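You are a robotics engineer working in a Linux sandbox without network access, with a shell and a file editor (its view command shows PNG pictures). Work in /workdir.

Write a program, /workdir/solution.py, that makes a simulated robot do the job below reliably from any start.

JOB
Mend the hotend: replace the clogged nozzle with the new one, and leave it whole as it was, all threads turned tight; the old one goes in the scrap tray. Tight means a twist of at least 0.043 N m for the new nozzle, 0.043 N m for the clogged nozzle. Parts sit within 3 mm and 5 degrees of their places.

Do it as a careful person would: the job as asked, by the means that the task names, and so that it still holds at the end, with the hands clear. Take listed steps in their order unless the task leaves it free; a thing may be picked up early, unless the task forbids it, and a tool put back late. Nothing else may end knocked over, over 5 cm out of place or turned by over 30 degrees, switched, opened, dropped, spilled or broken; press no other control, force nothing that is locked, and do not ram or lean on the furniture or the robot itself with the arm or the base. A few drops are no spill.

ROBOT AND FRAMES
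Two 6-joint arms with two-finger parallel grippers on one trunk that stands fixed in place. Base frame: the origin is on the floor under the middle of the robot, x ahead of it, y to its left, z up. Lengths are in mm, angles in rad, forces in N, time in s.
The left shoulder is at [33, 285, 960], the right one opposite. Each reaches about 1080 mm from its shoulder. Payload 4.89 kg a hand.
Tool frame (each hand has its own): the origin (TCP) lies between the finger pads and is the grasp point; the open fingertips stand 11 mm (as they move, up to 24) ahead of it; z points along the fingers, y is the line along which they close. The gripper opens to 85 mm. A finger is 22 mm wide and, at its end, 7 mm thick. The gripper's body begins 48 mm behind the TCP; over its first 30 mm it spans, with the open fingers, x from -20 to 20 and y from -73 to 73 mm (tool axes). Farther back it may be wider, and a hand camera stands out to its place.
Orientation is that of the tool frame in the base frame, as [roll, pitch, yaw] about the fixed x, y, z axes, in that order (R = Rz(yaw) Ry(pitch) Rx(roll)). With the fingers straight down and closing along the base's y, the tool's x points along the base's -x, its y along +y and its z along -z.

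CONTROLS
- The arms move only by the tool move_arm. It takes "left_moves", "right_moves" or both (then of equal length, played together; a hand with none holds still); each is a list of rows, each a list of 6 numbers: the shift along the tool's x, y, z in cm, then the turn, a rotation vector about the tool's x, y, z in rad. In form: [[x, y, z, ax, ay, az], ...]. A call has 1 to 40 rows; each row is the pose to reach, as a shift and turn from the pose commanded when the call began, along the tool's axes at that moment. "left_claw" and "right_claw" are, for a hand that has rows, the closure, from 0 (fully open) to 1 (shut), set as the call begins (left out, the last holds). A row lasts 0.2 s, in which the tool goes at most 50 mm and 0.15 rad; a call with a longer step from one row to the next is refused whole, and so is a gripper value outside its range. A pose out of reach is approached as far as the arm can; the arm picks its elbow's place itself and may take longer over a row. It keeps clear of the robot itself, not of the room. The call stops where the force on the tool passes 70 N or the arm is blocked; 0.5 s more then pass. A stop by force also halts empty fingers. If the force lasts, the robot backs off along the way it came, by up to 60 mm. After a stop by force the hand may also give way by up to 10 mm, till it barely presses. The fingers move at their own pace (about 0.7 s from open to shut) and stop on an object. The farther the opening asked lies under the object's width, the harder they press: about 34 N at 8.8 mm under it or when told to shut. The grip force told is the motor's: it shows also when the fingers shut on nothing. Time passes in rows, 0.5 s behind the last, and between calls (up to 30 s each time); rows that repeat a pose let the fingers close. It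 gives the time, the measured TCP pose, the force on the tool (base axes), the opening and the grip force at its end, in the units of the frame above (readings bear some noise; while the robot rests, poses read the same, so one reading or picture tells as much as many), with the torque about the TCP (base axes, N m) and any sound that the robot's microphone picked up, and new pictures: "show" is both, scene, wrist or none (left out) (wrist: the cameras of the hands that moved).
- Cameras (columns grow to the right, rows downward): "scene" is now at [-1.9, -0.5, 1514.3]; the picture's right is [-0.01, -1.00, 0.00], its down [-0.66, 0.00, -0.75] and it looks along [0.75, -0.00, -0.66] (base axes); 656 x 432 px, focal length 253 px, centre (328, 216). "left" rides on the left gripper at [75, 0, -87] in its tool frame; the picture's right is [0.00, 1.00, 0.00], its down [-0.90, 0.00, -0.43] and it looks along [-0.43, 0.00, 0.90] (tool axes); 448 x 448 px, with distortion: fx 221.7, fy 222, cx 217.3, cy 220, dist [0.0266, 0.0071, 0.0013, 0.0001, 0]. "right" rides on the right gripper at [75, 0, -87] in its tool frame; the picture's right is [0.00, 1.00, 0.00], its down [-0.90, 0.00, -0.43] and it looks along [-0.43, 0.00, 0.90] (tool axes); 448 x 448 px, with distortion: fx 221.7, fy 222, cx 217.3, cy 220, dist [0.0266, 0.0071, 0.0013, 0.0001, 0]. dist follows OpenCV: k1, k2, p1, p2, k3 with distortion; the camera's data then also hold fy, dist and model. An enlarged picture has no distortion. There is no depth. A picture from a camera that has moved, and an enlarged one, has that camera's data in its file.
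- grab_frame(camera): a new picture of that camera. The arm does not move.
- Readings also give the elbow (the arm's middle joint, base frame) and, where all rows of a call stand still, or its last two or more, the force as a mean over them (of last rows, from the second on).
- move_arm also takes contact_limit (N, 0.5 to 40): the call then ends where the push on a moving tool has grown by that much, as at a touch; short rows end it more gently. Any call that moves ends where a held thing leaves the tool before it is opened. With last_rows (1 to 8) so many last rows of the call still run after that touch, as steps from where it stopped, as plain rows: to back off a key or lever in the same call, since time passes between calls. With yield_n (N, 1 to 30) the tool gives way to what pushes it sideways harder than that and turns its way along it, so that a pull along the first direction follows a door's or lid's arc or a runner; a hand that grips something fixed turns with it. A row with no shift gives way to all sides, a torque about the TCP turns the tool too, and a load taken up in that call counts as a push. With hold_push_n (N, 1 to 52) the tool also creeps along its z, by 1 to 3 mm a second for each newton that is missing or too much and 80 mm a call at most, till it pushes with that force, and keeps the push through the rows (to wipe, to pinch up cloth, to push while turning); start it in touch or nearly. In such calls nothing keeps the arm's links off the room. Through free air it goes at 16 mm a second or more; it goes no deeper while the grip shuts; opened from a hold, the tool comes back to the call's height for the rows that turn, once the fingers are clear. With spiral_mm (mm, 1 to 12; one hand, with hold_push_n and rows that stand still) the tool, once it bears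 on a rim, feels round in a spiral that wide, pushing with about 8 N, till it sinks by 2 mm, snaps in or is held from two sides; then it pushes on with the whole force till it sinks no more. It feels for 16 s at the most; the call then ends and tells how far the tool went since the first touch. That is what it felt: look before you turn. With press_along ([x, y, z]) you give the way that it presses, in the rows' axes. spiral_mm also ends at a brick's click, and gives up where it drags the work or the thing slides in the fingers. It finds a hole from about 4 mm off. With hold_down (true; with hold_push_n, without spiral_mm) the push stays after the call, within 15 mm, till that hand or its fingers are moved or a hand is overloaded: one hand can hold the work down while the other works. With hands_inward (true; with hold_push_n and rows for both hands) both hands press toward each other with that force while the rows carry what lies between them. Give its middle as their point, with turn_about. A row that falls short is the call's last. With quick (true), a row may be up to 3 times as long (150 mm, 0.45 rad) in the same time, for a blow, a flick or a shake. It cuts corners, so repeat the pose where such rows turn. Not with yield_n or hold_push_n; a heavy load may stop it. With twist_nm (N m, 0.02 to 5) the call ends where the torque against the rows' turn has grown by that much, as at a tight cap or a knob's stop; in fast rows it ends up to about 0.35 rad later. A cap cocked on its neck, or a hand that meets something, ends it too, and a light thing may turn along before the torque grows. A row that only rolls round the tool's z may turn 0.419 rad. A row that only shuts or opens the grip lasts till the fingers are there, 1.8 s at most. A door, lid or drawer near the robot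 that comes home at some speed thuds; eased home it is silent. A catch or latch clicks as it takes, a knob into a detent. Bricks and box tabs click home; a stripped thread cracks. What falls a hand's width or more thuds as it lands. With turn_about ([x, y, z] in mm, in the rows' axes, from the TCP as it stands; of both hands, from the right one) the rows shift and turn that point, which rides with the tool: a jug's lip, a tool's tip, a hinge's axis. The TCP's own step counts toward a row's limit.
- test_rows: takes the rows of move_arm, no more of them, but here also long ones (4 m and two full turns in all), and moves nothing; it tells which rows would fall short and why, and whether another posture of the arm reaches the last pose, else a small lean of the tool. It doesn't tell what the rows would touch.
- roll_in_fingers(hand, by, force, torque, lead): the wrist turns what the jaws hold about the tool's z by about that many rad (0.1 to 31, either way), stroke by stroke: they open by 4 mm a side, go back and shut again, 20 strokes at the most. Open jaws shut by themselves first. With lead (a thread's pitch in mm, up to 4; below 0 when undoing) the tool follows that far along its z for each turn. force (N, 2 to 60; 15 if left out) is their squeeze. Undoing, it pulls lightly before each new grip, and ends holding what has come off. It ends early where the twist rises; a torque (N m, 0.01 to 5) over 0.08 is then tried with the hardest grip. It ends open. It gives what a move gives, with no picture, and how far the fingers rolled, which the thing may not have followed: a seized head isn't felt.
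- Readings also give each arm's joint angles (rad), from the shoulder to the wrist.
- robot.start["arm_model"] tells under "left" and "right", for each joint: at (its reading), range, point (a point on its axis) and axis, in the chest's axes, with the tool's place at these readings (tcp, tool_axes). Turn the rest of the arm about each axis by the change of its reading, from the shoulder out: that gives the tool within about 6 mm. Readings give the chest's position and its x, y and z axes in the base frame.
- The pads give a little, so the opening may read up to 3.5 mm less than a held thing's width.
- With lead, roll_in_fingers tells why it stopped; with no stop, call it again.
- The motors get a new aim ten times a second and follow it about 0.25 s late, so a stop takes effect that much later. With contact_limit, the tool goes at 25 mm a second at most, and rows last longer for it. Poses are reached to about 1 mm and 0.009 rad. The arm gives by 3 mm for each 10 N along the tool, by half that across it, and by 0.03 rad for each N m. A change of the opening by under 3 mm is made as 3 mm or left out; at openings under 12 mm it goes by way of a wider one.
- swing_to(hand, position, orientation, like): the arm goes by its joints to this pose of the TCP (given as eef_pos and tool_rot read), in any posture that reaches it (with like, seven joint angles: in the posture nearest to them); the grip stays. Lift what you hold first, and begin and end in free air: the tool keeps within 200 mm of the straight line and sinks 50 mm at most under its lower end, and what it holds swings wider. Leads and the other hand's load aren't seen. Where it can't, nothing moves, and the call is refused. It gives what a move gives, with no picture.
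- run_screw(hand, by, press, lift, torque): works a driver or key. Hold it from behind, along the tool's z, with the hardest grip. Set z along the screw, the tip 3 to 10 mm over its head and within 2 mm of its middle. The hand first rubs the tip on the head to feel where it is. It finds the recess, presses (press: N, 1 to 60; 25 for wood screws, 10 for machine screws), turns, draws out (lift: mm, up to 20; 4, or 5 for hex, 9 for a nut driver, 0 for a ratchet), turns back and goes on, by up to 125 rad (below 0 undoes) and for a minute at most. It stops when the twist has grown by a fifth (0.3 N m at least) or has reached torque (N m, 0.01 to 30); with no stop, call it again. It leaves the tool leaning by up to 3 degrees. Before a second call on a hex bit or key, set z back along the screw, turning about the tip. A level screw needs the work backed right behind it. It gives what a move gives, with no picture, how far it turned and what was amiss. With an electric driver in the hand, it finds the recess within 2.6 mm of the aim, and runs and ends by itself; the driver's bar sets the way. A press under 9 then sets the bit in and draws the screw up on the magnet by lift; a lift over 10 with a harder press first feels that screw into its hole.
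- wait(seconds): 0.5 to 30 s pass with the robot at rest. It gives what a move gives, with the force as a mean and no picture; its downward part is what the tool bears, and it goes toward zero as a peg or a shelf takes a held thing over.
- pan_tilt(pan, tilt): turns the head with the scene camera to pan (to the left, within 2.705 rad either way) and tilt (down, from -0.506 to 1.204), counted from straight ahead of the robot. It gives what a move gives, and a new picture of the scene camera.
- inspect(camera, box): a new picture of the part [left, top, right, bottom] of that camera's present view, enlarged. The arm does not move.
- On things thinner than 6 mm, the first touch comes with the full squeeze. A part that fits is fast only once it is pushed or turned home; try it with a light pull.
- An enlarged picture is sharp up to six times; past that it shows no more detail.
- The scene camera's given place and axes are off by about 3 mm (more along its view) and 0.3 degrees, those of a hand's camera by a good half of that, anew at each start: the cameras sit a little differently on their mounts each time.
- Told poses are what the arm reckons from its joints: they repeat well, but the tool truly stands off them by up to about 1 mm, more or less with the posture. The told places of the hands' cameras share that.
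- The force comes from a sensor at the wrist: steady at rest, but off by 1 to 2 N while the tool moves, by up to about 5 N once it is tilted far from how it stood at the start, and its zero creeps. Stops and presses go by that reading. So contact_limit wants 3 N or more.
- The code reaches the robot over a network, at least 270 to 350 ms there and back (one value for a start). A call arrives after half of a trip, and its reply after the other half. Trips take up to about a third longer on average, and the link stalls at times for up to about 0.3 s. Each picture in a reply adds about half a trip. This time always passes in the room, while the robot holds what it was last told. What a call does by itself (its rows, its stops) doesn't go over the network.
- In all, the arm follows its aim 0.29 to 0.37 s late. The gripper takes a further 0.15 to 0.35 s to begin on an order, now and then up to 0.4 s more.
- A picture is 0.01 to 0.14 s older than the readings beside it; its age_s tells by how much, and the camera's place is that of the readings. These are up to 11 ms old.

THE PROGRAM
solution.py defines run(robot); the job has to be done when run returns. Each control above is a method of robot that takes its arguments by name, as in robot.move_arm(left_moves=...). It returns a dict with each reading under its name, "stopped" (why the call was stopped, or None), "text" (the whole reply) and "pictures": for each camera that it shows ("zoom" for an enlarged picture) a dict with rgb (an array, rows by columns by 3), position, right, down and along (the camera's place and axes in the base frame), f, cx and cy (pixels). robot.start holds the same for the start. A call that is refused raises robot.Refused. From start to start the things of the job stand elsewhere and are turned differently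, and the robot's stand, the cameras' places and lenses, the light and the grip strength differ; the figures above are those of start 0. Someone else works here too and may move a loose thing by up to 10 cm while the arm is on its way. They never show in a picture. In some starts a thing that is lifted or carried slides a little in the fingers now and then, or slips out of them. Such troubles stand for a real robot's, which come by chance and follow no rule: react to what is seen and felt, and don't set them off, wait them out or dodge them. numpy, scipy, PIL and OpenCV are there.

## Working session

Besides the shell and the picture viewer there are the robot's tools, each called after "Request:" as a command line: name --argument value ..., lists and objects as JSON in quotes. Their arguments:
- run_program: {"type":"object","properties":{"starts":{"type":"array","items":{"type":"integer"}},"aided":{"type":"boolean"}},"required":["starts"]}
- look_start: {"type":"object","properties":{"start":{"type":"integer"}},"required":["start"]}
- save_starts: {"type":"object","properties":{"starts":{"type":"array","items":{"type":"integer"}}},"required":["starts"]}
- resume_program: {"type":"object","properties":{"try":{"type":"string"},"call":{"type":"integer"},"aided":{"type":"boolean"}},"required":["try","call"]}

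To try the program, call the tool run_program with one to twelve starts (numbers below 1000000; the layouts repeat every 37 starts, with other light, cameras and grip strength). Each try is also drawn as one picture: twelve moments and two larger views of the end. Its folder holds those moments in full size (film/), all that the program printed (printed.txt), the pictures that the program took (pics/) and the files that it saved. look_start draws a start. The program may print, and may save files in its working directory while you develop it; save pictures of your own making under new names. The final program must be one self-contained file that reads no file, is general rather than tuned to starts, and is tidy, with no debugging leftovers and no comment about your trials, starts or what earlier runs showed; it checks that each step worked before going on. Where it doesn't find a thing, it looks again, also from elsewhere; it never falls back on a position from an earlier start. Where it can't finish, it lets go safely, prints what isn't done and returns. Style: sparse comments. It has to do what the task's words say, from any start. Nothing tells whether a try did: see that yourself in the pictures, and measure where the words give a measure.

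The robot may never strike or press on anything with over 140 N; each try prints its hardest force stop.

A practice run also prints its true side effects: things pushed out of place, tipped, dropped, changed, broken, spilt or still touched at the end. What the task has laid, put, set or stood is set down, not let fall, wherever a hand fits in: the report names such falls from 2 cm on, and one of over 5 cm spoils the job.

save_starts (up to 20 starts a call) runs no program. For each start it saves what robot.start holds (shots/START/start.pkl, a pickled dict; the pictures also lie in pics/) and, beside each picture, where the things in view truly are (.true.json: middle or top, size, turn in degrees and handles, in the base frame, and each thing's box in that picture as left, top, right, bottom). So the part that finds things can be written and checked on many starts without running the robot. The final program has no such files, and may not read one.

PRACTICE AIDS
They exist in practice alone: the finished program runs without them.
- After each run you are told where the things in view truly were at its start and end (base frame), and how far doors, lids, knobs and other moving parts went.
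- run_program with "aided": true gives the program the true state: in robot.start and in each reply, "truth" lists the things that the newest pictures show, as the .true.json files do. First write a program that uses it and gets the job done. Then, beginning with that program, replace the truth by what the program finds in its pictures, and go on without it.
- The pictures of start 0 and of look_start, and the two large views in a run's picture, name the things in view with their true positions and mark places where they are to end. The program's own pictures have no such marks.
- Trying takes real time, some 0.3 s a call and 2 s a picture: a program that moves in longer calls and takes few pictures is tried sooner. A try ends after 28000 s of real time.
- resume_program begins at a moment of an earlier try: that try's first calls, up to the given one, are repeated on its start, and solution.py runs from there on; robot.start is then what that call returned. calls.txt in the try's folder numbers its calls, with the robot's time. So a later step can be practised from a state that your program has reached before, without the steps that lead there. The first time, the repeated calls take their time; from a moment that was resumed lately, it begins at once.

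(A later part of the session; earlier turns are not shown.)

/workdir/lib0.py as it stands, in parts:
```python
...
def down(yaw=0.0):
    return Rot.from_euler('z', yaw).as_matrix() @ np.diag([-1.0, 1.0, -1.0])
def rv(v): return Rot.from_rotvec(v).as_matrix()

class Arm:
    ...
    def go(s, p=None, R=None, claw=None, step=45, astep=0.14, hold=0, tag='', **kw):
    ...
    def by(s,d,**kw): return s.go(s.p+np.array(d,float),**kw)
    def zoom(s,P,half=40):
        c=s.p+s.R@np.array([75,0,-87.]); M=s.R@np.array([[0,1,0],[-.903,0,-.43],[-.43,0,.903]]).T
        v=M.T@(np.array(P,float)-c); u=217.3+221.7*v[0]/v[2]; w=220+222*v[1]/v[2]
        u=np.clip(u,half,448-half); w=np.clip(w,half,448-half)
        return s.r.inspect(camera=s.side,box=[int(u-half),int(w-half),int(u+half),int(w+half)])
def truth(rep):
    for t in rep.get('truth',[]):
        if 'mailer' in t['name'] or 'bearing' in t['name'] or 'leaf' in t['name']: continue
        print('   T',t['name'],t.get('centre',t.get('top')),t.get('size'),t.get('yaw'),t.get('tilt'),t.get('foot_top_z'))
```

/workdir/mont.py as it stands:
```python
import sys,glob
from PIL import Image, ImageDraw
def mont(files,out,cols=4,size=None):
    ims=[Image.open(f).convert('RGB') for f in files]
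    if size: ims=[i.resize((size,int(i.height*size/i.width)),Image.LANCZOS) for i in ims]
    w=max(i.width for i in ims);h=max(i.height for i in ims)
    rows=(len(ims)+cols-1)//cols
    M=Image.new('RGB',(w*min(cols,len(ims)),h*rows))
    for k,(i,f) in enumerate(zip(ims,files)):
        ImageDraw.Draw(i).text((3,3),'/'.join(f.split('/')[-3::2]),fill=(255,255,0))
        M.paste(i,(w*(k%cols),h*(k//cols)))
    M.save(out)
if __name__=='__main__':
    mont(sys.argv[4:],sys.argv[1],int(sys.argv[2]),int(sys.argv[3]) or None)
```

View /tmp/m.png

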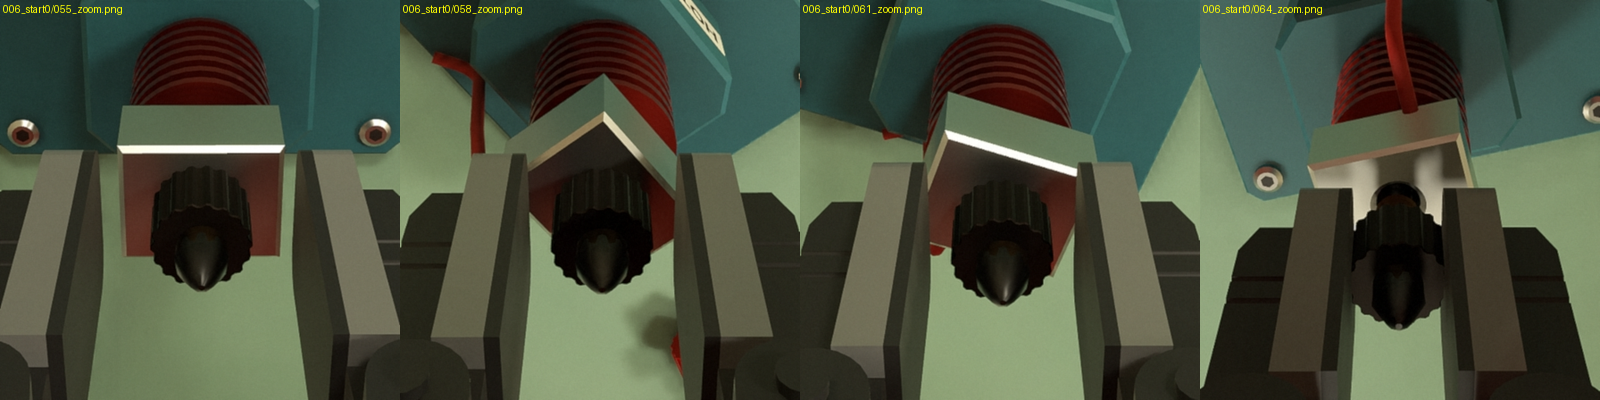

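```bash
cd /workdir; tail -2 runs/006_start0/calls.txt; cat lib0.py > solution.py; cat >> solution.py <<'E'
def run(robot):
    L=Arm(robot,'left'); A=Arm(robot,'right')
    H=np.array([823,-52,811.])
    A.by([0,0,25],step=5)
    r=A.zoom(H+[0,0,10],50); truth(r)
    A.go([823,-52,875],down())
    r=A.zoom(H+[0,0,15],50); truth(r)
    R=rv([0,-0.9,0])@down()
    A.go([850,-156,875],R)
    A.go([925,-156,800],R,show='both')
    r=A.by([0,0,-40],step=2,contact_limit=3,show='wrist'); truth(r)
    A.go(claw=0.7,hold=3)
    r=A.by([-20,0,40],show='wrist'); truth(r)
    A.go([823,-100,875],down())
    A.go([823,-52,850],down(),claw=0.5)
    r=A.zoom(H,38); truth(r)
    A.go([860,-52,840],down())
    r=A.zoom(H,38); truth(r)
    A.go([823,-52,850],down())
    L.go([750,150,900],down())
    A.go([700,-250,900],down())
    L.go([859,36,800],down(1.274-np.pi/2))
    r=L.zoom([859,36,746],38); truth(r)
    L.go([770,110,830],down())
    r=L.zoom([770,110,760],100); truth(r)
E
```

```text
47 216.2 s roll_in_fingers
48 216.6 s inspect
```

Request:
resume_program --try "runs/006_start0" --call 48 --aided true

```text
start 0: the program ran to its end; ended at 254 s after 21 calls; force stops 0; side effects: none; picture: runs/007_start0/film.png
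truly, at the start (base frame, mm): new nozzle middle [859.0, 36.0, 746.0], turned 73.0 degrees; silicone sock middle [823.0, -52.0, 811.0], turned -90.0 degrees; scrap top [943.0, -156.0, 744.0], turned -92.0 degrees; brown mailer left front ear middle [704.0, -474.0, 741.0], turned to -0.0 degrees (shut 90.0, open 0.0); bearing pack middle [783.0, -302.0, 748.0], turned -6.0 degrees; brown mailer left inner wall middle [784.0, -400.0, 741.0], turned to 0.0 degrees (shut 90.0, open 0.0); brown mailer left wall top middle [784.0, -432.0, 741.0], turned to 0.0 degrees (shut 90.0, open 0.0); brown mailer left outer wall middle [784.0, -464.0, 741.0], turned to -0.0 degrees (shut 90.0, open 0.0); brown mailer front wall middle [703.0, -582.0, 741.0], turned to 0.0 degrees (shut 90.0, open 0.0)
truly, at the end (base frame, mm): new nozzle middle [859.0, 36.0, 746.0], turned 73.0 degrees; silicone sock middle [760.0, -150.0, 750.0], turned -90.0 degrees; scrap top [943.0, -156.0, 744.0], turned -92.0 degrees; bearing pack middle [783.0, -302.0, 748.0], turned -6.0 degrees; brown mailer left inner wall middle [784.0, -400.0, 741.0], turned to 0.0 degrees (shut 90.0, open 0.0); brown mailer left wall top middle [784.0, -432.0, 741.0], turned to 0.0 degrees (shut 90.0, open 0.0); brown mailer left front ear middle [704.0, -474.0, 741.0], turned to -0.0 degrees (shut 90.0, open 0.0); brown mailer left outer wall middle [784.0, -464.0, 741.0], turned to -0.0 degrees (shut 90.0, open 0.0); scrap tray middle [943.0, -156.0, 751.0], turned -92.0 degrees; brown mailer left back ear middle [864.0, -474.0, 741.0], turned to 0.0 degrees (shut 90.0, open 0.0); brown mailer front wall middle [703.0, -582.0, 741.0], turned to 0.0 degrees (shut 90.0, open 0.0); brown mailer left lid wing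 middle [946.0, -484.0, 741.0], turned to 0.0 degrees (shut 90.0, open 0.0); brown mailer middle [784.0, -582.0, 741.0], turned -90.0 degrees; brown mailer back wall middle [866.0, -582.0, 741.0], turned to -0.0 degrees (shut 90.0, open 0.0); brown mailer lid middle [945.0, -582.0, 741.0], turned to -0.0 degrees (shut 90.0, open 0.0)
truly, parts that move: brown mailer left front ear turns from 90 (shut) to 0 (open) degrees: -0 at the start, -0 to -0 on the way, -0 at the end; brown mailer left inner wall turns from 90 (shut) to 0 (open) degrees: 0 at the start, 0 to 0 on the way, 0 at the end; brown mailer left wall top turns from 90 (shut) to 0 (open) degrees: 0 at the start, 0 to 0 on the way, 0 at the end; brown mailer left outer wall turns from 90 (shut) to 0 (open) degrees: -0 at the start, -0 to -0 on the way, -0 at the end; brown mailer front wall turns from 90 (shut) to 0 (open) degrees: 0 at the start, 0 to 0 on the way, 0 at the end; brown mailer left back ear turns from 90 (shut) to 0 (open) degrees: 0 at the start, 0 to 0 on the way, 0 at the end; brown mailer left lid wing turns from 90 (shut) to 0 (open) degrees: 0 at the start, 0 to 0 on the way, 0 at the end; brown mailer back wall turns from 90 (shut) to 0 (open) degrees: -0 at the start, -0 to -0 on the way, -0 at the end
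 85.0, 22.0] -92.0 0 [740.0, 762.0]
 t 239.8 [822.8 -99.5 876.7] [ 3.14 -0.    3.14] F [ 0.4 -0.3 -1. ] T [0.05 0.04 0.  ] open 25.6 0.0 None []
 t 241.2 [823.4 -52.5 849.1] [ 3.14 -0.    3.14] F [ 0.  -0.2 -0.2] T [ 0.03 -0.02  0.  ] open 42.8 0.1 None []
   T new nozzle [859.0, 36.0, 746.0] [13.0, 13.0, 38.0] 73.0 90 [740.0, 753.0]
   T silicone sock [760.0, -150.0, 750.0] [27.0, 23.0, 21.0] -90.0 0 [740.0, 761.0]
   T clogged nozzle [946.0, -155.0, 751.0] [13.0, 13.0, 38.0] -91.0 90 [741.0, 760.0]
   T scrap [943.0, -156.0, 744.0] [104.0, 79.0] -92.0 None None
   T scrap tray [943.0, -156.0, 751.0] [110.0, 85.0, 22.0] -92.0 0 [740.0, 762.0]
 t 242.9 [859.2 -52.1 840.2] [ 3.14  0.   -3.13] F [ 0.4 -0.1 -0.4] T [0.   0.03 0.  ] open 42.8 0.1 None []
   T new nozzle [859.0, 36.0, 746.0] [13.0, 13.0, 38.0] 73.0 90 [740.0, 753.0]
   T silicone sock [760.0, -150.0, 750.0] [27.0, 23.0, 21.0] -90.0 0 [740.0, 761.0]
   T clogged nozzle [946.0, -155.0, 751.0] [13.0, 13.0, 38.0] -91.0 90 [741.0, 760.0]
   T scrap [943.0, -156.0, 744.0] [104.0, 79.0] -92.0 None None
   T scrap tray [943.0, -156.0, 751.0] [110.0, 85.0, 22.0] -92.0 0 [740.0, 762.0]
 t 244.7 [823.2 -51.4 850.1] [-3.14  0.01  3.14] F [ 0.   0.9 -0.2] T [-0.13  0.01  0.  ] open 42.8 0.1 None []
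 t 246.8 [749.3 150.  899.4] [ 3.14 -0.   -3.14] F [ 0.4 -0.3 -0.1] T [0.02 0.06 0.  ] open 85.3 0.0 None []
 t 249.2 [ 699.5 -249.8  900.9] [ 3.14 -0.    3.14] F [ 0.3  0.4 -0.2] T [-0.05  0.04  0.  ] open 42.8 0.1 None []
 t 251.4 [859.4  35.2 800.5] [3.14 0.   2.85] F [0.4 0.1 0.5] T [-0.02  0.07  0.  ] open 85.3 0.0 None []
   T new nozzle [859.0, 36.0, 746.0] [13.0, 13.0, 38.0] 73.0 90 [740.0, 753.0]
   T silicone sock [760.0, -150.0, 750.0] [27.0, 23.0, 21.0] -90.0 0 [740.0, 761.0]
   T clogged nozzle [946.0, -155.0, 751.0] [13.0, 13.0, 38.0] -91.0 90 [741.0, 760.0]
   T scrap [943.0, -156.0, 744.0] [104.0, 79.0] -92.0 None None
   T scrap tray [943.0, -156.0, 751.0] [110.0, 85.0, 22.0] -92.0 0 [740.0, 762.0]
 t 253.8 [770.5 110.8 830.9] [-3.14  0.    3.14] F [ 0.7 -0.2 -0.1] T [ 0.02  0.1  -0.01] open 85.3 0.1 None []
   T new nozzle [859.0, 36.0, 746.0] [13.0, 13.0, 38.0] 73.0 90 [740.0, 753.0]
   T silicone sock [760.0, -150.0, 750.0] [27.0, 23.0, 21.0] -90.0 0 [740.0, 761.0]
   T clogged nozzle [946.0, -155.0, 751.0] [13.0, 13.0, 38.0] -91.0 90 [741.0, 760.0]
   T scrap [943.0, -156.0, 744.0] [104.0, 79.0] -92.0 None None
   T scrap tray [943.0, -156.0, 751.0] [110.0, 85.0, 22.0] -92.0 0 [740.0, 762.0]
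```

```bash
cd /workdir; grep -v '   T s\?c\|   T new\|   T sil' runs/007_start0/printed.txt | cut -c1-200 | head -16;  python3 mont.py /tmp/m.png 4 400 $(ls runs/007_start0/pics/*.png | grep -v scene| tail -9); ls runs/007_start0/pics/ | grep png | tr '\n' ' '
```

```text
 t 218.8 [822.4 -51.9 868.1] [-3.13  0.   -0.24] F [ 0.4  0.8 -0.8] T [-0.11  0.05 -0.02] open 12.8 34.1 None []
 t 224.6 [823.3 -51.8 875.3] [-3.14 -0.    3.14] F [ 0.2  0.5 -1.3] T [-0.08  0.03 -0.01] open 12.8 33.7 None []
 t 227.5 [ 850.1 -156.1  874.5] [3.14 0.9  3.14] F [-0.4  2.6  0. ] T [-0.21  0.11 -0.37] open 12.8 33.9 None []
 t 229.2 [ 924.3 -155.5  800.1] [-3.14  0.9  -3.14] F [0.3 1.9 0.3] T [-0.15  0.22 -0.29] open 12.8 33.8 None []
 t 233.6 [ 925.1 -156.   774.3] [-3.14  0.9  -3.14] F [0.1 2.1 1.5] T [-0.15  0.13 -0.28] open 12.8 33.7 stopped in row 16 (right hand): the force on the tool changed by as much as was asked; the comm
 t 236.0 [ 925.  -156.   774.3] [-3.14  0.9  -3.14] F [-0.2  1.9  0.5] T [-0.15  0.17 -0.28] open 25.6 0.1 None []
 t 237.2 [ 904.9 -156.1  813. ] [-3.14  0.9  -3.14] F [0.6 2.4 0.3] T [-0.18  0.22 -0.35] open 25.6 0.1 None []
 t 239.8 [822.8 -99.5 876.7] [ 3.14 -0.    3.14] F [ 0.4 -0.3 -1. ] T [0.05 0.04 0.  ] open 25.6 0.0 None []
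 t 241.2 [823.4 -52.5 849.1] [ 3.14 -0.    3.14] F [ 0.  -0.2 -0.2] T [ 0.03 -0.02  0.  ] open 42.8 0.1 None []
 t 242.9 [859.2 -52.1 840.2] [ 3.14  0.   -3.13] F [ 0.4 -0.1 -0.4] T [0.   0.03 0.  ] open 42.8 0.1 None []
 t 244.7 [823.2 -51.4 850.1] [-3.14  0.01  3.14] F [ 0.   0.9 -0.2] T [-0.13  0.01  0.  ] open 42.8 0.1 None []
 t 246.8 [749.3 150.  899.4] [ 3.14 -0.   -3.14] F [ 0.4 -0.3 -0.1] T [0.02 0.06 0.  ] open 85.3 0.0 None []
 t 249.2 [ 699.5 -249.8  900.9] [ 3.14 -0.    3.14] F [ 0.3  0.4 -0.2] T [-0.05  0.04  0.  ] open 42.8 0.1 None []
 t 251.4 [859.4  35.2 800.5] [3.14 0.   2.85] F [0.4 0.1 0.5] T [-0.02  0.07  0.  ] open 85.3 0.0 None []
 t 253.8 [770.5 110.8 830.9] [-3.14  0.    3.14] F [ 0.7 -0.2 -0.1] T [ 0.02  0.1  -0.01] open 85.3 0.1 None []
066_zoom.png 068_zoom.png 070_zoom.png 072_right.png 072_scene.png 073_right.png 075_right.png 078_zoom.png 081_zoom.png 086_zoom.png 088_zoom.png 
```

View /tmp/m.png

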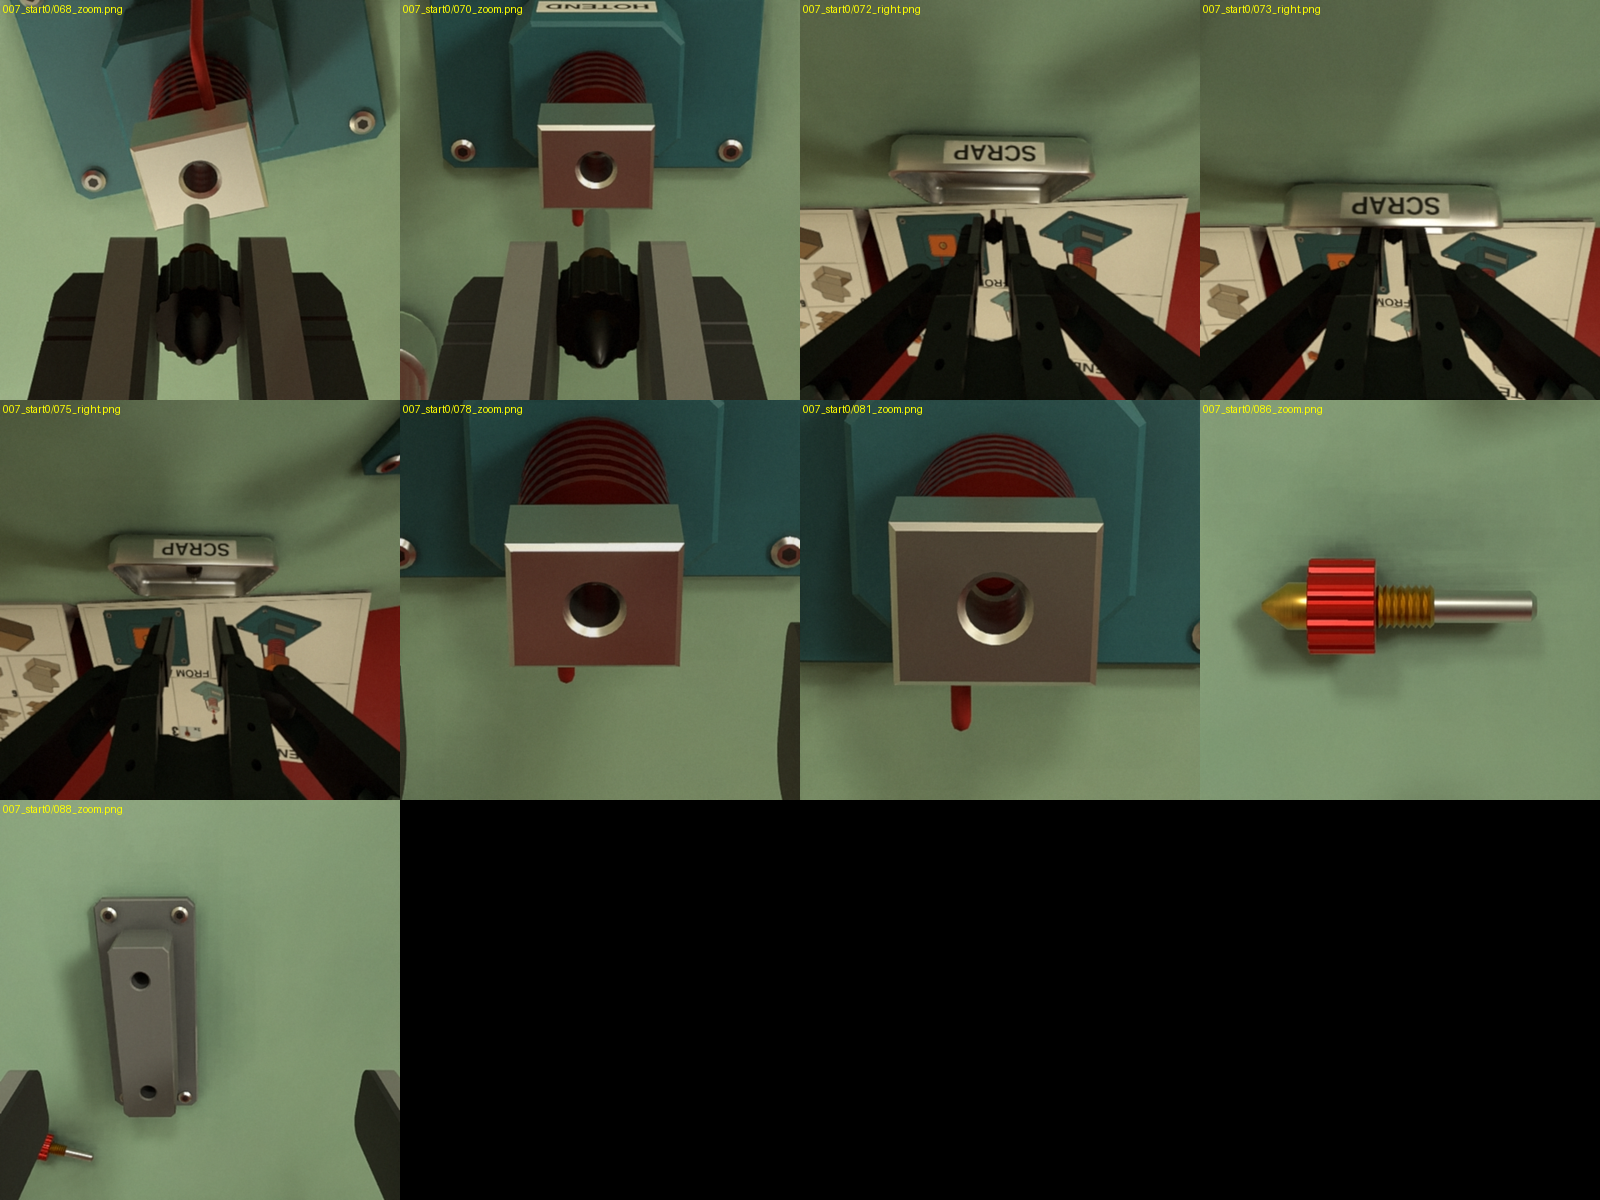

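```bash
cd /workdir; cat lib0.py > solution.py; cat >> solution.py <<'E'
import pickle
def run(robot):
    L=Arm(robot,'left'); A=Arm(robot,'right')
    out=[]
    L.go([560,420,1000],down())
    A.go([560,-620,1000],down())
    r=robot.pan_tilt(pan=-0.1,tilt=0.74); out.append(r)
    r=robot.inspect(camera='scene',box=[238,156,418,275]); out.append(r)
    A.go([700,-200,1000],rv([0,-0.6,0])@down())
    r=robot.grab_frame(camera='right'); out.append(r)
    r=robot.wait(seconds=0.5)
    pickle.dump(out,open('out.pkl','wb'))
E
```

```text
(no output)
```

Request:
run_program --starts '[13,15,21,36,27]' --aided true

```text
start 13: the program ran to its end; ended at 11 s after 7 calls; force stops 0; side effects: none; picture: runs/008_start13/film.png
truly, at the start (base frame, mm): silicone sock middle [823.0, -52.0, 811.0], turned -90.0 degrees; scrap top [937.0, 81.0, 744.0], turned 156.0 degrees; bearing pack middle [783.0, -302.0, 748.0], turned -6.0 degrees; brown mailer left front ear middle [704.0, -474.0, 741.0], turned to -0.0 degrees (shut 90.0, open 0.0); brown mailer left inner wall middle [784.0, -400.0, 741.0], turned to 0.0 degrees (shut 90.0, open 0.0); brown mailer left wall top middle [784.0, -432.0, 741.0], turned to 0.0 degrees (shut 90.0, open 0.0)
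truly, at the end (base frame, mm): new nozzle middle [786.0, -46.0, 747.0], turned -136.0 degrees; silicone sock middle [823.0, -52.0, 811.0], turned -90.0 degrees; clogged nozzle middle [823.0, -52.0, 807.0], turned -90.0 degrees; scrap top [937.0, 81.0, 744.0], turned 156.0 degrees; bearing pack middle [783.0, -302.0, 748.0], turned -6.0 degrees; brown mailer left inner wall middle [784.0, -400.0, 741.0], turned to 0.0 degrees (shut 90.0, open 0.0); brown mailer left wall top middle [784.0, -432.0, 741.0], turned to 0.0 degrees (shut 90.0, open 0.0); brown mailer left front ear middle [704.0, -474.0, 741.0], turned to -0.0 degrees (shut 90.0, open 0.0); brown mailer left outer wall middle [784.0, -464.0, 741.0], turned to -0.0 degrees (shut 90.0, open 0.0); brown mailer left back ear middle [864.0, -474.0, 741.0], turned to 0.0 degrees (shut 90.0, open 0.0); scrap tray middle [937.0, 81.0, 751.0], turned 156.0 degrees
truly, parts that move: brown mailer left front ear turns from 90 (shut) to 0 (open) degrees: -0 at the start, -0 to -0 on the way, -0 at the end; brown mailer left inner wall turns from 90 (shut) to 0 (open) degrees: 0 at the start, 0 to 0 on the way, 0 at the end; brown mailer left wall top turns from 90 (shut) to 0 (open) degrees: 0 at the start, 0 to 0 on the way, 0 at the end; brown mailer front wall turns from 90 (shut) to 0 (open) degrees: 0 at the start, 0 to 0 on the way, 0 at the end; brown mailer right front ear turns from 90 (shut) to 0 (open) degrees: -0 at the start, -0 to -0 on the way, -0 at the end; brown mailer right outer wall turns from 90 (shut) to 0 (open) degrees: -0 at the start, -0 to -0 on the way, -0 at the end; brown mailer right wall top turns from 90 (shut) to 0 (open) degrees: 0 at the start, 0 to 0 on the way, 0 at the end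; brown mailer right inner wall turns from 90 (shut) to 0 (open) degrees: 0 at the start, 0 to 0 on the way, 0 at the end
 t 1.8 [ 559.1  419.9 1000.4] [-3.14 -0.   -3.14] F [ 0.  -0.3 -0.1] T [ 0.03 -0.02  0.  ] open 85.2 0.0 None []
 t 4.4 [ 560.2 -620.2 1001. ] [3.14 0.   3.14] F [-0.3  1.1  0.4] T [-0.16 -0.04  0.01] open 85.2 0.0 None []
 t 9.4 [ 698.9 -199.2  997.8] [-3.13  0.6  -3.14] F [-0.9 -0.5 -0.7] T [ 0.   -0.17  0.09] open 85.2 0.1 None []

start 15: the program ran to its end; ended at 12 s after 7 calls; force stops 0; side effects: none; picture: runs/008_start15/film.png
truly, at the start (base frame, mm): silicone sock middle [823.0, -152.0, 811.0], turned -90.0 degrees; scrap top [888.0, -360.0, 744.0], turned -77.0 degrees; brown mailer left front ear middle [704.0, -574.0, 741.0], turned to -0.0 degrees (shut 90.0, open 0.0); brown mailer left inner wall middle [784.0, -500.0, 741.0], turned to 0.0 degrees (shut 90.0, open 0.0); brown mailer left wall top middle [784.0, -532.0, 741.0], turned to 0.0 degrees (shut 90.0, open 0.0); bearing pack middle [783.0, -402.0, 748.0], turned -6.0 degrees; brown mailer left outer wall middle [784.0, -564.0, 741.0], turned to -0.0 degrees (shut 90.0, open 0.0); brown mailer front wall middle [703.0, -682.0, 741.0], turned to 0.0 degrees (shut 90.0, open 0.0); brown mailer middle [784.0, -682.0, 741.0], turned -90.0 degrees; brown mailer left back ear middle [864.0, -574.0, 741.0], turned to 0.0 degrees (shut 90.0, open 0.0); scrap tray middle [888.0, -360.0, 751.0], turned -77.0 degrees
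truly, at the end (base frame, mm): new nozzle middle [934.0, -191.0, 746.0], turned -132.0 degrees; silicone sock middle [823.0, -152.0, 811.0], turned -90.0 degrees; clogged nozzle middle [823.0, -152.0, 807.0], turned -90.0 degrees; scrap top [888.0, -360.0, 744.0], turned -77.0 degrees; bearing pack middle [783.0, -402.0, 748.0], turned -6.0 degrees; scrap tray middle [888.0, -360.0, 751.0], turned -77.0 degrees; brown mailer left inner wall middle [784.0, -500.0, 741.0], turned to 0.0 degrees (shut 90.0, open 0.0); brown mailer left wall top middle [784.0, -532.0, 741.0], turned to 0.0 degrees (shut 90.0, open 0.0)
truly, parts that move: brown mailer left front ear turns from 90 (shut) to 0 (open) degrees: -0 at the start, -0 to -0 on the way, -0 at the end; brown mailer left inner wall turns from 90 (shut) to 0 (open) degrees: 0 at the start, 0 to 0 on the way, 0 at the end; brown mailer left wall top turns from 90 (shut) to 0 (open) degrees: 0 at the start, 0 to 0 on the way, 0 at the end; brown mailer left outer wall turns from 90 (shut) to 0 (open) degrees: -0 at the start, -0 to -0 on the way, -0 at the end; brown mailer front wall turns from 90 (shut) to 0 (open) degrees: 0 at the start, 0 to 0 on the way, 0 at the end; brown mailer left back ear turns from 90 (shut) to 0 (open) degrees: 0 at the start, 0 to 0 on the way, 0 at the end; brown mailer right front ear turns from 90 (shut) to 0 (open) degrees: -0 at the start, -0 to -0 on the way, -0 at the end; brown mailer right outer wall turns from 90 (shut) to 0 (open) degrees: -0 at the start, -0 to -0 on the way, -0 at the end
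 t 2.2 [ 560.3  420.3 1000. ] [-3.14  0.    3.14] F [ 0.5 -0.5 -0.1] T [ 0.07  0.07 -0.01] open 85.3 0.1 None []
 t 4.7 [ 560.8 -619.1  999.9] [3.14 0.   3.14] F [ 0.1 -0.2 -0.2] T [ 0.03  0.   -0.01] open 85.3 0.0 None []
 t 10.5 [ 699.3 -201.8 1000.1] [-3.14  0.6  -3.14] F [ 0.4 -0.6 -1. ] T [0.08 0.01 0.02] open 85.3 0.1 None []

start 21: the program ran to its end; ended at 12 s after 7 calls; force stops 0; side effects: none; picture: runs/008_start21/film.png
truly, at the start (base frame, mm): silicone sock middle [823.0, -102.0, 811.0], turned -90.0 degrees; scrap top [924.0, 44.0, 744.0], turned 158.0 degrees; bearing pack middle [783.0, -352.0, 748.0], turned -6.0 degrees; brown mailer left front ear middle [704.0, -524.0, 741.0], turned to -0.0 degrees (shut 90.0, open 0.0); brown mailer left inner wall middle [784.0, -450.0, 741.0], turned to 0.0 degrees (shut 90.0, open 0.0); brown mailer left wall top middle [784.0, -482.0, 741.0], turned to 0.0 degrees (shut 90.0, open 0.0); brown mailer left outer wall middle [784.0, -514.0, 741.0], turned to -0.0 degrees (shut 90.0, open 0.0)
truly, at the end (base frame, mm): new nozzle middle [911.0, -85.0, 746.0], turned 57.0 degrees; silicone sock middle [823.0, -102.0, 811.0], turned -90.0 degrees; clogged nozzle middle [823.0, -102.0, 807.0], turned -90.0 degrees; scrap top [924.0, 44.0, 744.0], turned 158.0 degrees; bearing pack middle [783.0, -352.0, 748.0], turned -6.0 degrees; brown mailer left inner wall middle [784.0, -450.0, 741.0], turned to 0.0 degrees (shut 90.0, open 0.0); brown mailer left wall top middle [784.0, -482.0, 741.0], turned to 0.0 degrees (shut 90.0, open 0.0); brown mailer left front ear middle [704.0, -524.0, 741.0], turned to -0.0 degrees (shut 90.0, open 0.0); brown mailer left outer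 wall middle [784.0, -514.0, 741.0], turned to -0.0 degrees (shut 90.0, open 0.0); scrap tray middle [924.0, 44.0, 751.0], turned 158.0 degrees; brown mailer left back ear middle [864.0, -524.0, 741.0], turned to 0.0 degrees (shut 90.0, open 0.0)
truly, parts that move: brown mailer left front ear turns from 90 (shut) to 0 (open) degrees: -0 at the start, -0 to -0 on the way, -0 at the end; brown mailer left inner wall turns from 90 (shut) to 0 (open) degrees: 0 at the start, 0 to 0 on the way, 0 at the end; brown mailer left wall top turns from 90 (shut) to 0 (open) degrees: 0 at the start, 0 to 0 on the way, 0 at the end; brown mailer left outer wall turns from 90 (shut) to 0 (open) degrees: -0 at the start, -0 to -0 on the way, -0 at the end; brown mailer front wall turns from 90 (shut) to 0 (open) degrees: 0 at the start, 0 to 0 on the way, 0 at the end; brown mailer right front ear turns from 90 (shut) to 0 (open) degrees: -0 at the start, -0 to -0 on the way, -0 at the end; brown mailer right outer wall turns from 90 (shut) to 0 (open) degrees: -0 at the start, -0 to -0 on the way, -0 at the end; brown mailer right wall top turns from 90 (shut) to 0 (open) degrees: 0 at the start, 0 to 0 on the way, 0 at the end
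 t 1.8 [ 559.4  420.2 1000.2] [-3.14  0.   -3.14] F [ 0.1 -0.3 -0.3] T [0.05 0.01 0.  ] open 85.3 0.1 None []
 t 4.2 [ 559.6 -620.1 1000.3] [ 3.14  0.   -3.14] F [-0.1  0.  -0.4] T [-0.01 -0.01  0.01] open 85.3 0.0 None []
 t 10.1 [ 701.3 -200.8  998.3] [-3.14  0.6  -3.14] F [ 1.9 -0.2 -0.4] T [0.05 0.23 0.09] open 85.3 0.0 None []

start 36: the program ran to its end; ended at 12 s after 7 calls; force stops 0; side effects: none; picture: runs/008_start36/film.png
truly, at the start (base frame, mm): silicone sock middle [823.0, -52.0, 811.0], turned -90.0 degrees; scrap top [928.0, -155.0, 744.0], turned -64.0 degrees; bearing pack middle [783.0, -302.0, 748.0], turned -6.0 degrees; brown mailer left front ear middle [704.0, -474.0, 741.0], turned to -0.0 degrees (shut 90.0, open 0.0)
truly, at the end (base frame, mm): new nozzle middle [851.0, -27.0, 751.0], turned 108.0 degrees; silicone sock middle [823.0, -52.0, 811.0], turned -90.0 degrees; clogged nozzle middle [823.0, -52.0, 807.0], turned -90.0 degrees; scrap top [928.0, -155.0, 744.0], turned -64.0 degrees; bearing pack middle [783.0, -302.0, 748.0], turned -6.0 degrees; brown mailer left inner wall middle [784.0, -400.0, 741.0], turned to 0.0 degrees (shut 90.0, open 0.0); scrap tray middle [928.0, -155.0, 751.0], turned -64.0 degrees; brown mailer left wall top middle [784.0, -432.0, 741.0], turned to 0.0 degrees (shut 90.0, open 0.0); brown mailer left front ear middle [704.0, -474.0, 741.0], turned to -0.0 degrees (shut 90.0, open 0.0); brown mailer left outer wall middle [784.0, -464.0, 741.0], turned to -0.0 degrees (shut 90.0, open 0.0); brown mailer left back ear middle [864.0, -474.0, 741.0], turned to 0.0 degrees (shut 90.0, open 0.0)
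truly, parts that move: brown mailer left front ear turns from 90 (shut) to 0 (open) degrees: -0 at the start, -0 to -0 on the way, -0 at the end; brown mailer front wall turns from 90 (shut) to 0 (open) degrees: 0 at the start, 0 to 0 on the way, 0 at the end; brown mailer right front ear turns from 90 (shut) to 0 (open) degrees: -0 at the start, -0 to -0 on the way, -0 at the end; brown mailer right outer wall turns from 90 (shut) to 0 (open) degrees: -0 at the start, -0 to -0 on the way, -0 at the end; brown mailer right wall top turns from 90 (shut) to 0 (open) degrees: 0 at the start, 0 to 0 on the way, 0 at the end; brown mailer right inner wall turns from 90 (shut) to 0 (open) degrees: 0 at the start, 0 to 0 on the way, 0 at the end; brown mailer left outer wall turns from 90 (shut) to 0 (open) degrees: -0 at the start, -0 to -0 on the way, -0 at the end; brown mailer left wall top turns from 90 (shut) to 0 (open) degrees: 0 at the start, 0 to 0 on the way, 0 at the end
 t 2.1 [559.1 420.7 999.5] [-3.14  0.    3.14] F [ 0.   0.  -0.2] T [ 0.02 -0.01  0.01] open 85.2 0.1 None []
 t 4.8 [ 560.2 -620.4 1000.4] [ 3.14  0.   -3.14] F [-0.3  0.1  0.6] T [-0.02 -0.03 -0.01] open 85.2 0.0 None []
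 t 9.9 [ 700.3 -199.4  997.8] [-3.13  0.59  3.14] F [-1.1 -0.9 -1.3] T [ 0.08 -0.22  0.07] open 85.2 0.0 None []

start 27: the program ran to its end; ended at 11 s after 7 calls; force stops 0; side effects: none; picture: runs/008_start27/film.png
truly, at the start (base frame, mm): new nozzle middle [850.0, -68.0, 751.0], turned -101.0 degrees; silicone sock middle [823.0, -52.0, 811.0], turned -90.0 degrees; scrap top [938.0, -133.0, 744.0], turned -107.0 degrees; brown mailer left front ear middle [704.0, -474.0, 741.0], turned to -0.0 degrees (shut 90.0, open 0.0); bearing pack middle [783.0, -302.0, 748.0], turned -6.0 degrees; brown mailer left inner wall middle [784.0, -400.0, 741.0], turned to 0.0 degrees (shut 90.0, open 0.0); brown mailer left wall top middle [784.0, -432.0, 741.0], turned to 0.0 degrees (shut 90.0, open 0.0); brown mailer left outer wall middle [784.0, -464.0, 741.0], turned to -0.0 degrees (shut 90.0, open 0.0); brown mailer front wall middle [703.0, -582.0, 741.0], turned to 0.0 degrees (shut 90.0, open 0.0); brown mailer middle [784.0, -582.0, 741.0], turned -90.0 degrees; brown mailer left back ear middle [864.0, -474.0, 741.0], turned to 0.0 degrees (shut 90.0, open 0.0)
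truly, at the end (base frame, mm): new nozzle middle [850.0, -68.0, 751.0], turned -101.0 degrees; silicone sock middle [823.0, -52.0, 811.0], turned -90.0 degrees; clogged nozzle middle [823.0, -52.0, 807.0], turned -90.0 degrees; scrap top [938.0, -133.0, 744.0], turned -107.0 degrees; bearing pack middle [783.0, -302.0, 748.0], turned -6.0 degrees; brown mailer left inner wall middle [784.0, -400.0, 741.0], turned to 0.0 degrees (shut 90.0, open 0.0); scrap tray middle [938.0, -133.0, 751.0], turned -107.0 degrees; brown mailer left wall top middle [784.0, -432.0, 741.0], turned to 0.0 degrees (shut 90.0, open 0.0); brown mailer left front ear middle [704.0, -474.0, 741.0], turned to -0.0 degrees (shut 90.0, open 0.0); brown mailer left outer wall middle [784.0, -464.0, 741.0], turned to -0.0 degrees (shut 90.0, open 0.0); brown mailer left back ear middle [864.0, -474.0, 741.0], turned to 0.0 degrees (shut 90.0, open 0.0)
truly, parts that move: brown mailer left front ear turns from 90 (shut) to 0 (open) degrees: -0 at the start, -0 to -0 on the way, -0 at the end; brown mailer left inner wall turns from 90 (shut) to 0 (open) degrees: 0 at the start, 0 to 0 on the way, 0 at the end; brown mailer left wall top turns from 90 (shut) to 0 (open) degrees: 0 at the start, 0 to 0 on the way, 0 at the end; brown mailer left outer wall turns from 90 (shut) to 0 (open) degrees: -0 at the start, -0 to -0 on the way, -0 at the end; brown mailer front wall turns from 90 (shut) to 0 (open) degrees: 0 at the start, 0 to 0 on the way, 0 at the end; brown mailer left back ear turns from 90 (shut) to 0 (open) degrees: 0 at the start, 0 to 0 on the way, 0 at the end; brown mailer right front ear turns from 90 (shut) to 0 (open) degrees: -0 at the start, -0 to -0 on the way, -0 at the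 end; brown mailer right outer wall turns from 90 (shut) to 0 (open) degrees: -0 at the start, -0 to -0 on the way, -0 at the end
 t 1.9 [ 559.6  419.9 1000.1] [-3.14  0.   -3.14] F [0.  0.3 0.2] T [-0.07  0.    0.01] open 85.1 0.0 None []
 t 4.2 [ 560.5 -620.7 1000.2] [3.14 0.   3.14] F [0.1 0.  0.1] T [0.01 0.03 0.  ] open 85.1 0.1 None []
 t 9.3 [ 699.6 -199.   999.5] [-3.14  0.59  3.14] F [ 0.5  1.  -0.2] T [-0.13  0.01 -0.09] open 85.1 0.1 None []
```

```bash
cd /workdir; python3 mont.py /tmp/m.png 3 0 runs/008_start*/pics/*zoom.png runs/008_start13/pics/00[1-9]_right.png; ls runs/008_start13 runs/008_start13/pics | tr '\n' ' '
```

```text
runs/008_start13: calls.txt film film.png out.pkl pics printed.txt solution.py  runs/008_start13/pics: 000_left.json 000_left.png 000_right.json 000_right.png 000_scene.json 000_scene.png 003_scene.json 003_scene.png 004_zoom.json 004_zoom.png 006_right.json 006_right.png 
```

View /tmp/m.png

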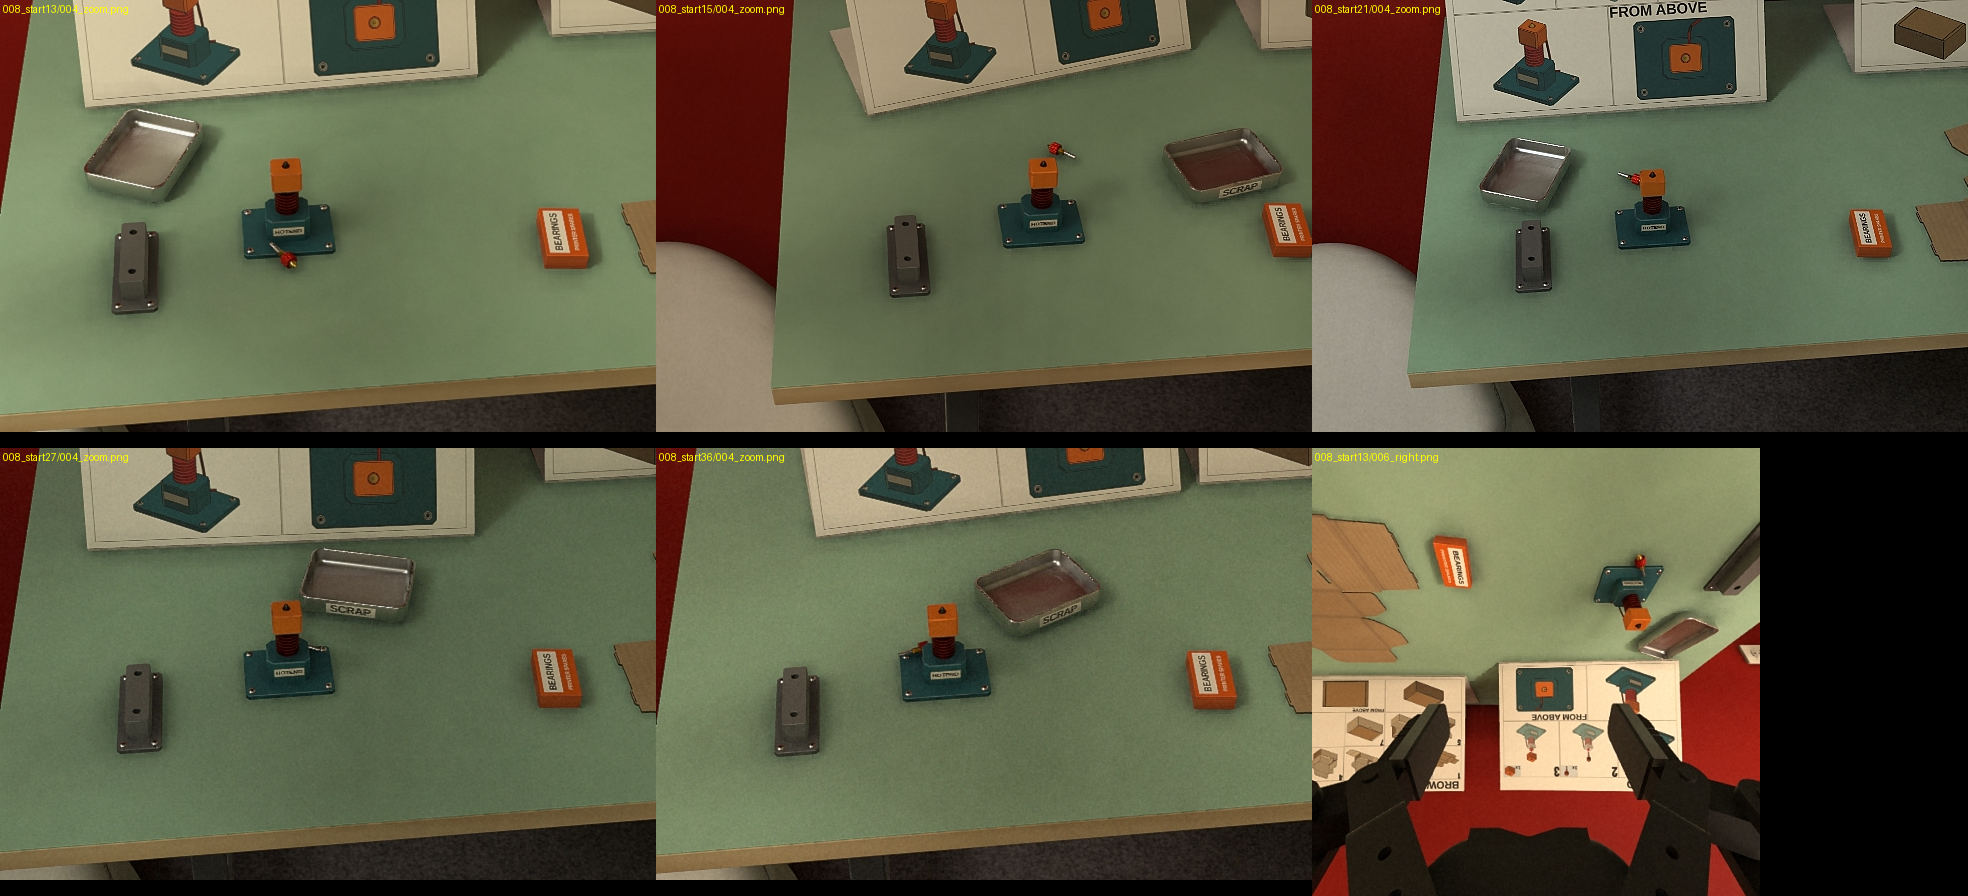

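```bash
cd /workdir
tail -1 runs/007_start0/calls.txt; cat lib0.py > solution.py; cat >> solution.py <<'E'
def run(robot):
    L=Arm(robot,'left'); A=Arm(robot,'right')
    H=np.array([823,-52,810.])
    u=np.array([np.cos(1.274),np.sin(1.274),0]); c=np.array([859,36,746.5])-7.85*u
    R=down(1.274-np.pi)
    L.go(c+[0,0,70],R,claw=0.65)
    L.go(c+[0,0,18.7],R,hold=1)
    L.go(claw=1,hold=3,show='wrist')
    L.by([0,0,120])
    L.go([700,-20,860],down(0))
    L.go([700,-20,775],down(0))
    L.by([0,0,-12],step=1,contact_limit=3)
    L.go(claw=0.7,hold=3)
    r=L.by([0,0,60],show='wrist'); truth(r)
    T=[t for t in r['truth'] if t['name']=='new nozzle'][0]
    Rl=rv([-1.0,0,0])@down(np.pi/2)
    L.go([700,200,900],down(0),claw=0)
    print(Rl)
    a=np.pi/4
    Rp=rv([0,a,0])@down(); Ri=rv([0,a-np.pi/2,0])@down()
    c=np.array(T['centre'])+[7.85,0,0]; c[2]=746.5
    tcp=c+[10.2,0,25.8-6.5]
    A.go(tcp+[0,0,150],Rp,claw=0.7)
    A.go(tcp+[0,0,30],Rp)
    r=A.zoom(c,45); truth(r)
    A.go(tcp+[0,0,5],Rp)
    A.by([0,0,-8],step=1,contact_limit=3,tag='touch')
    A.by([0,0,1])
    A.go(claw=1,hold=3)
    end=A.R.T@(c+[-26.85,0,0]-A.p); print('end in tool',end)
    r=A.zoom(c,45); truth(r)
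    A.by([0,0,130])
    A.go(H+[-60,0,50]-Ri@end,Ri)
    A.go(H+[0,0,6]-Ri@end,Ri,hold=1)
    r=A.zoom(H+[0,0,15],45); truth(r)
    L.go([823,60,830],Rl)
    r=L.zoom(H+[0,0,15],38); truth(r)
    robot.grab_frame(camera='left')
    A.go(H+[0,0,-14]-Ri@end,Ri,step=1,contact_limit=3)
    r=L.zoom(H+[0,0,15],38); truth(r)
    A.go(claw=0.75,hold=3)
    r=L.zoom(H+[0,0,15],38); truth(r)
    A.by(-40*Ri[:,2])
    r=L.zoom(H+[0,0,15],38); truth(r)
    A.go([823,-52,880],down())
    A.go([823,-52,842],down())
    r=L.zoom(H+[0,0,15],38); truth(r)
E
```

```text
69 254.1 s inspect
```

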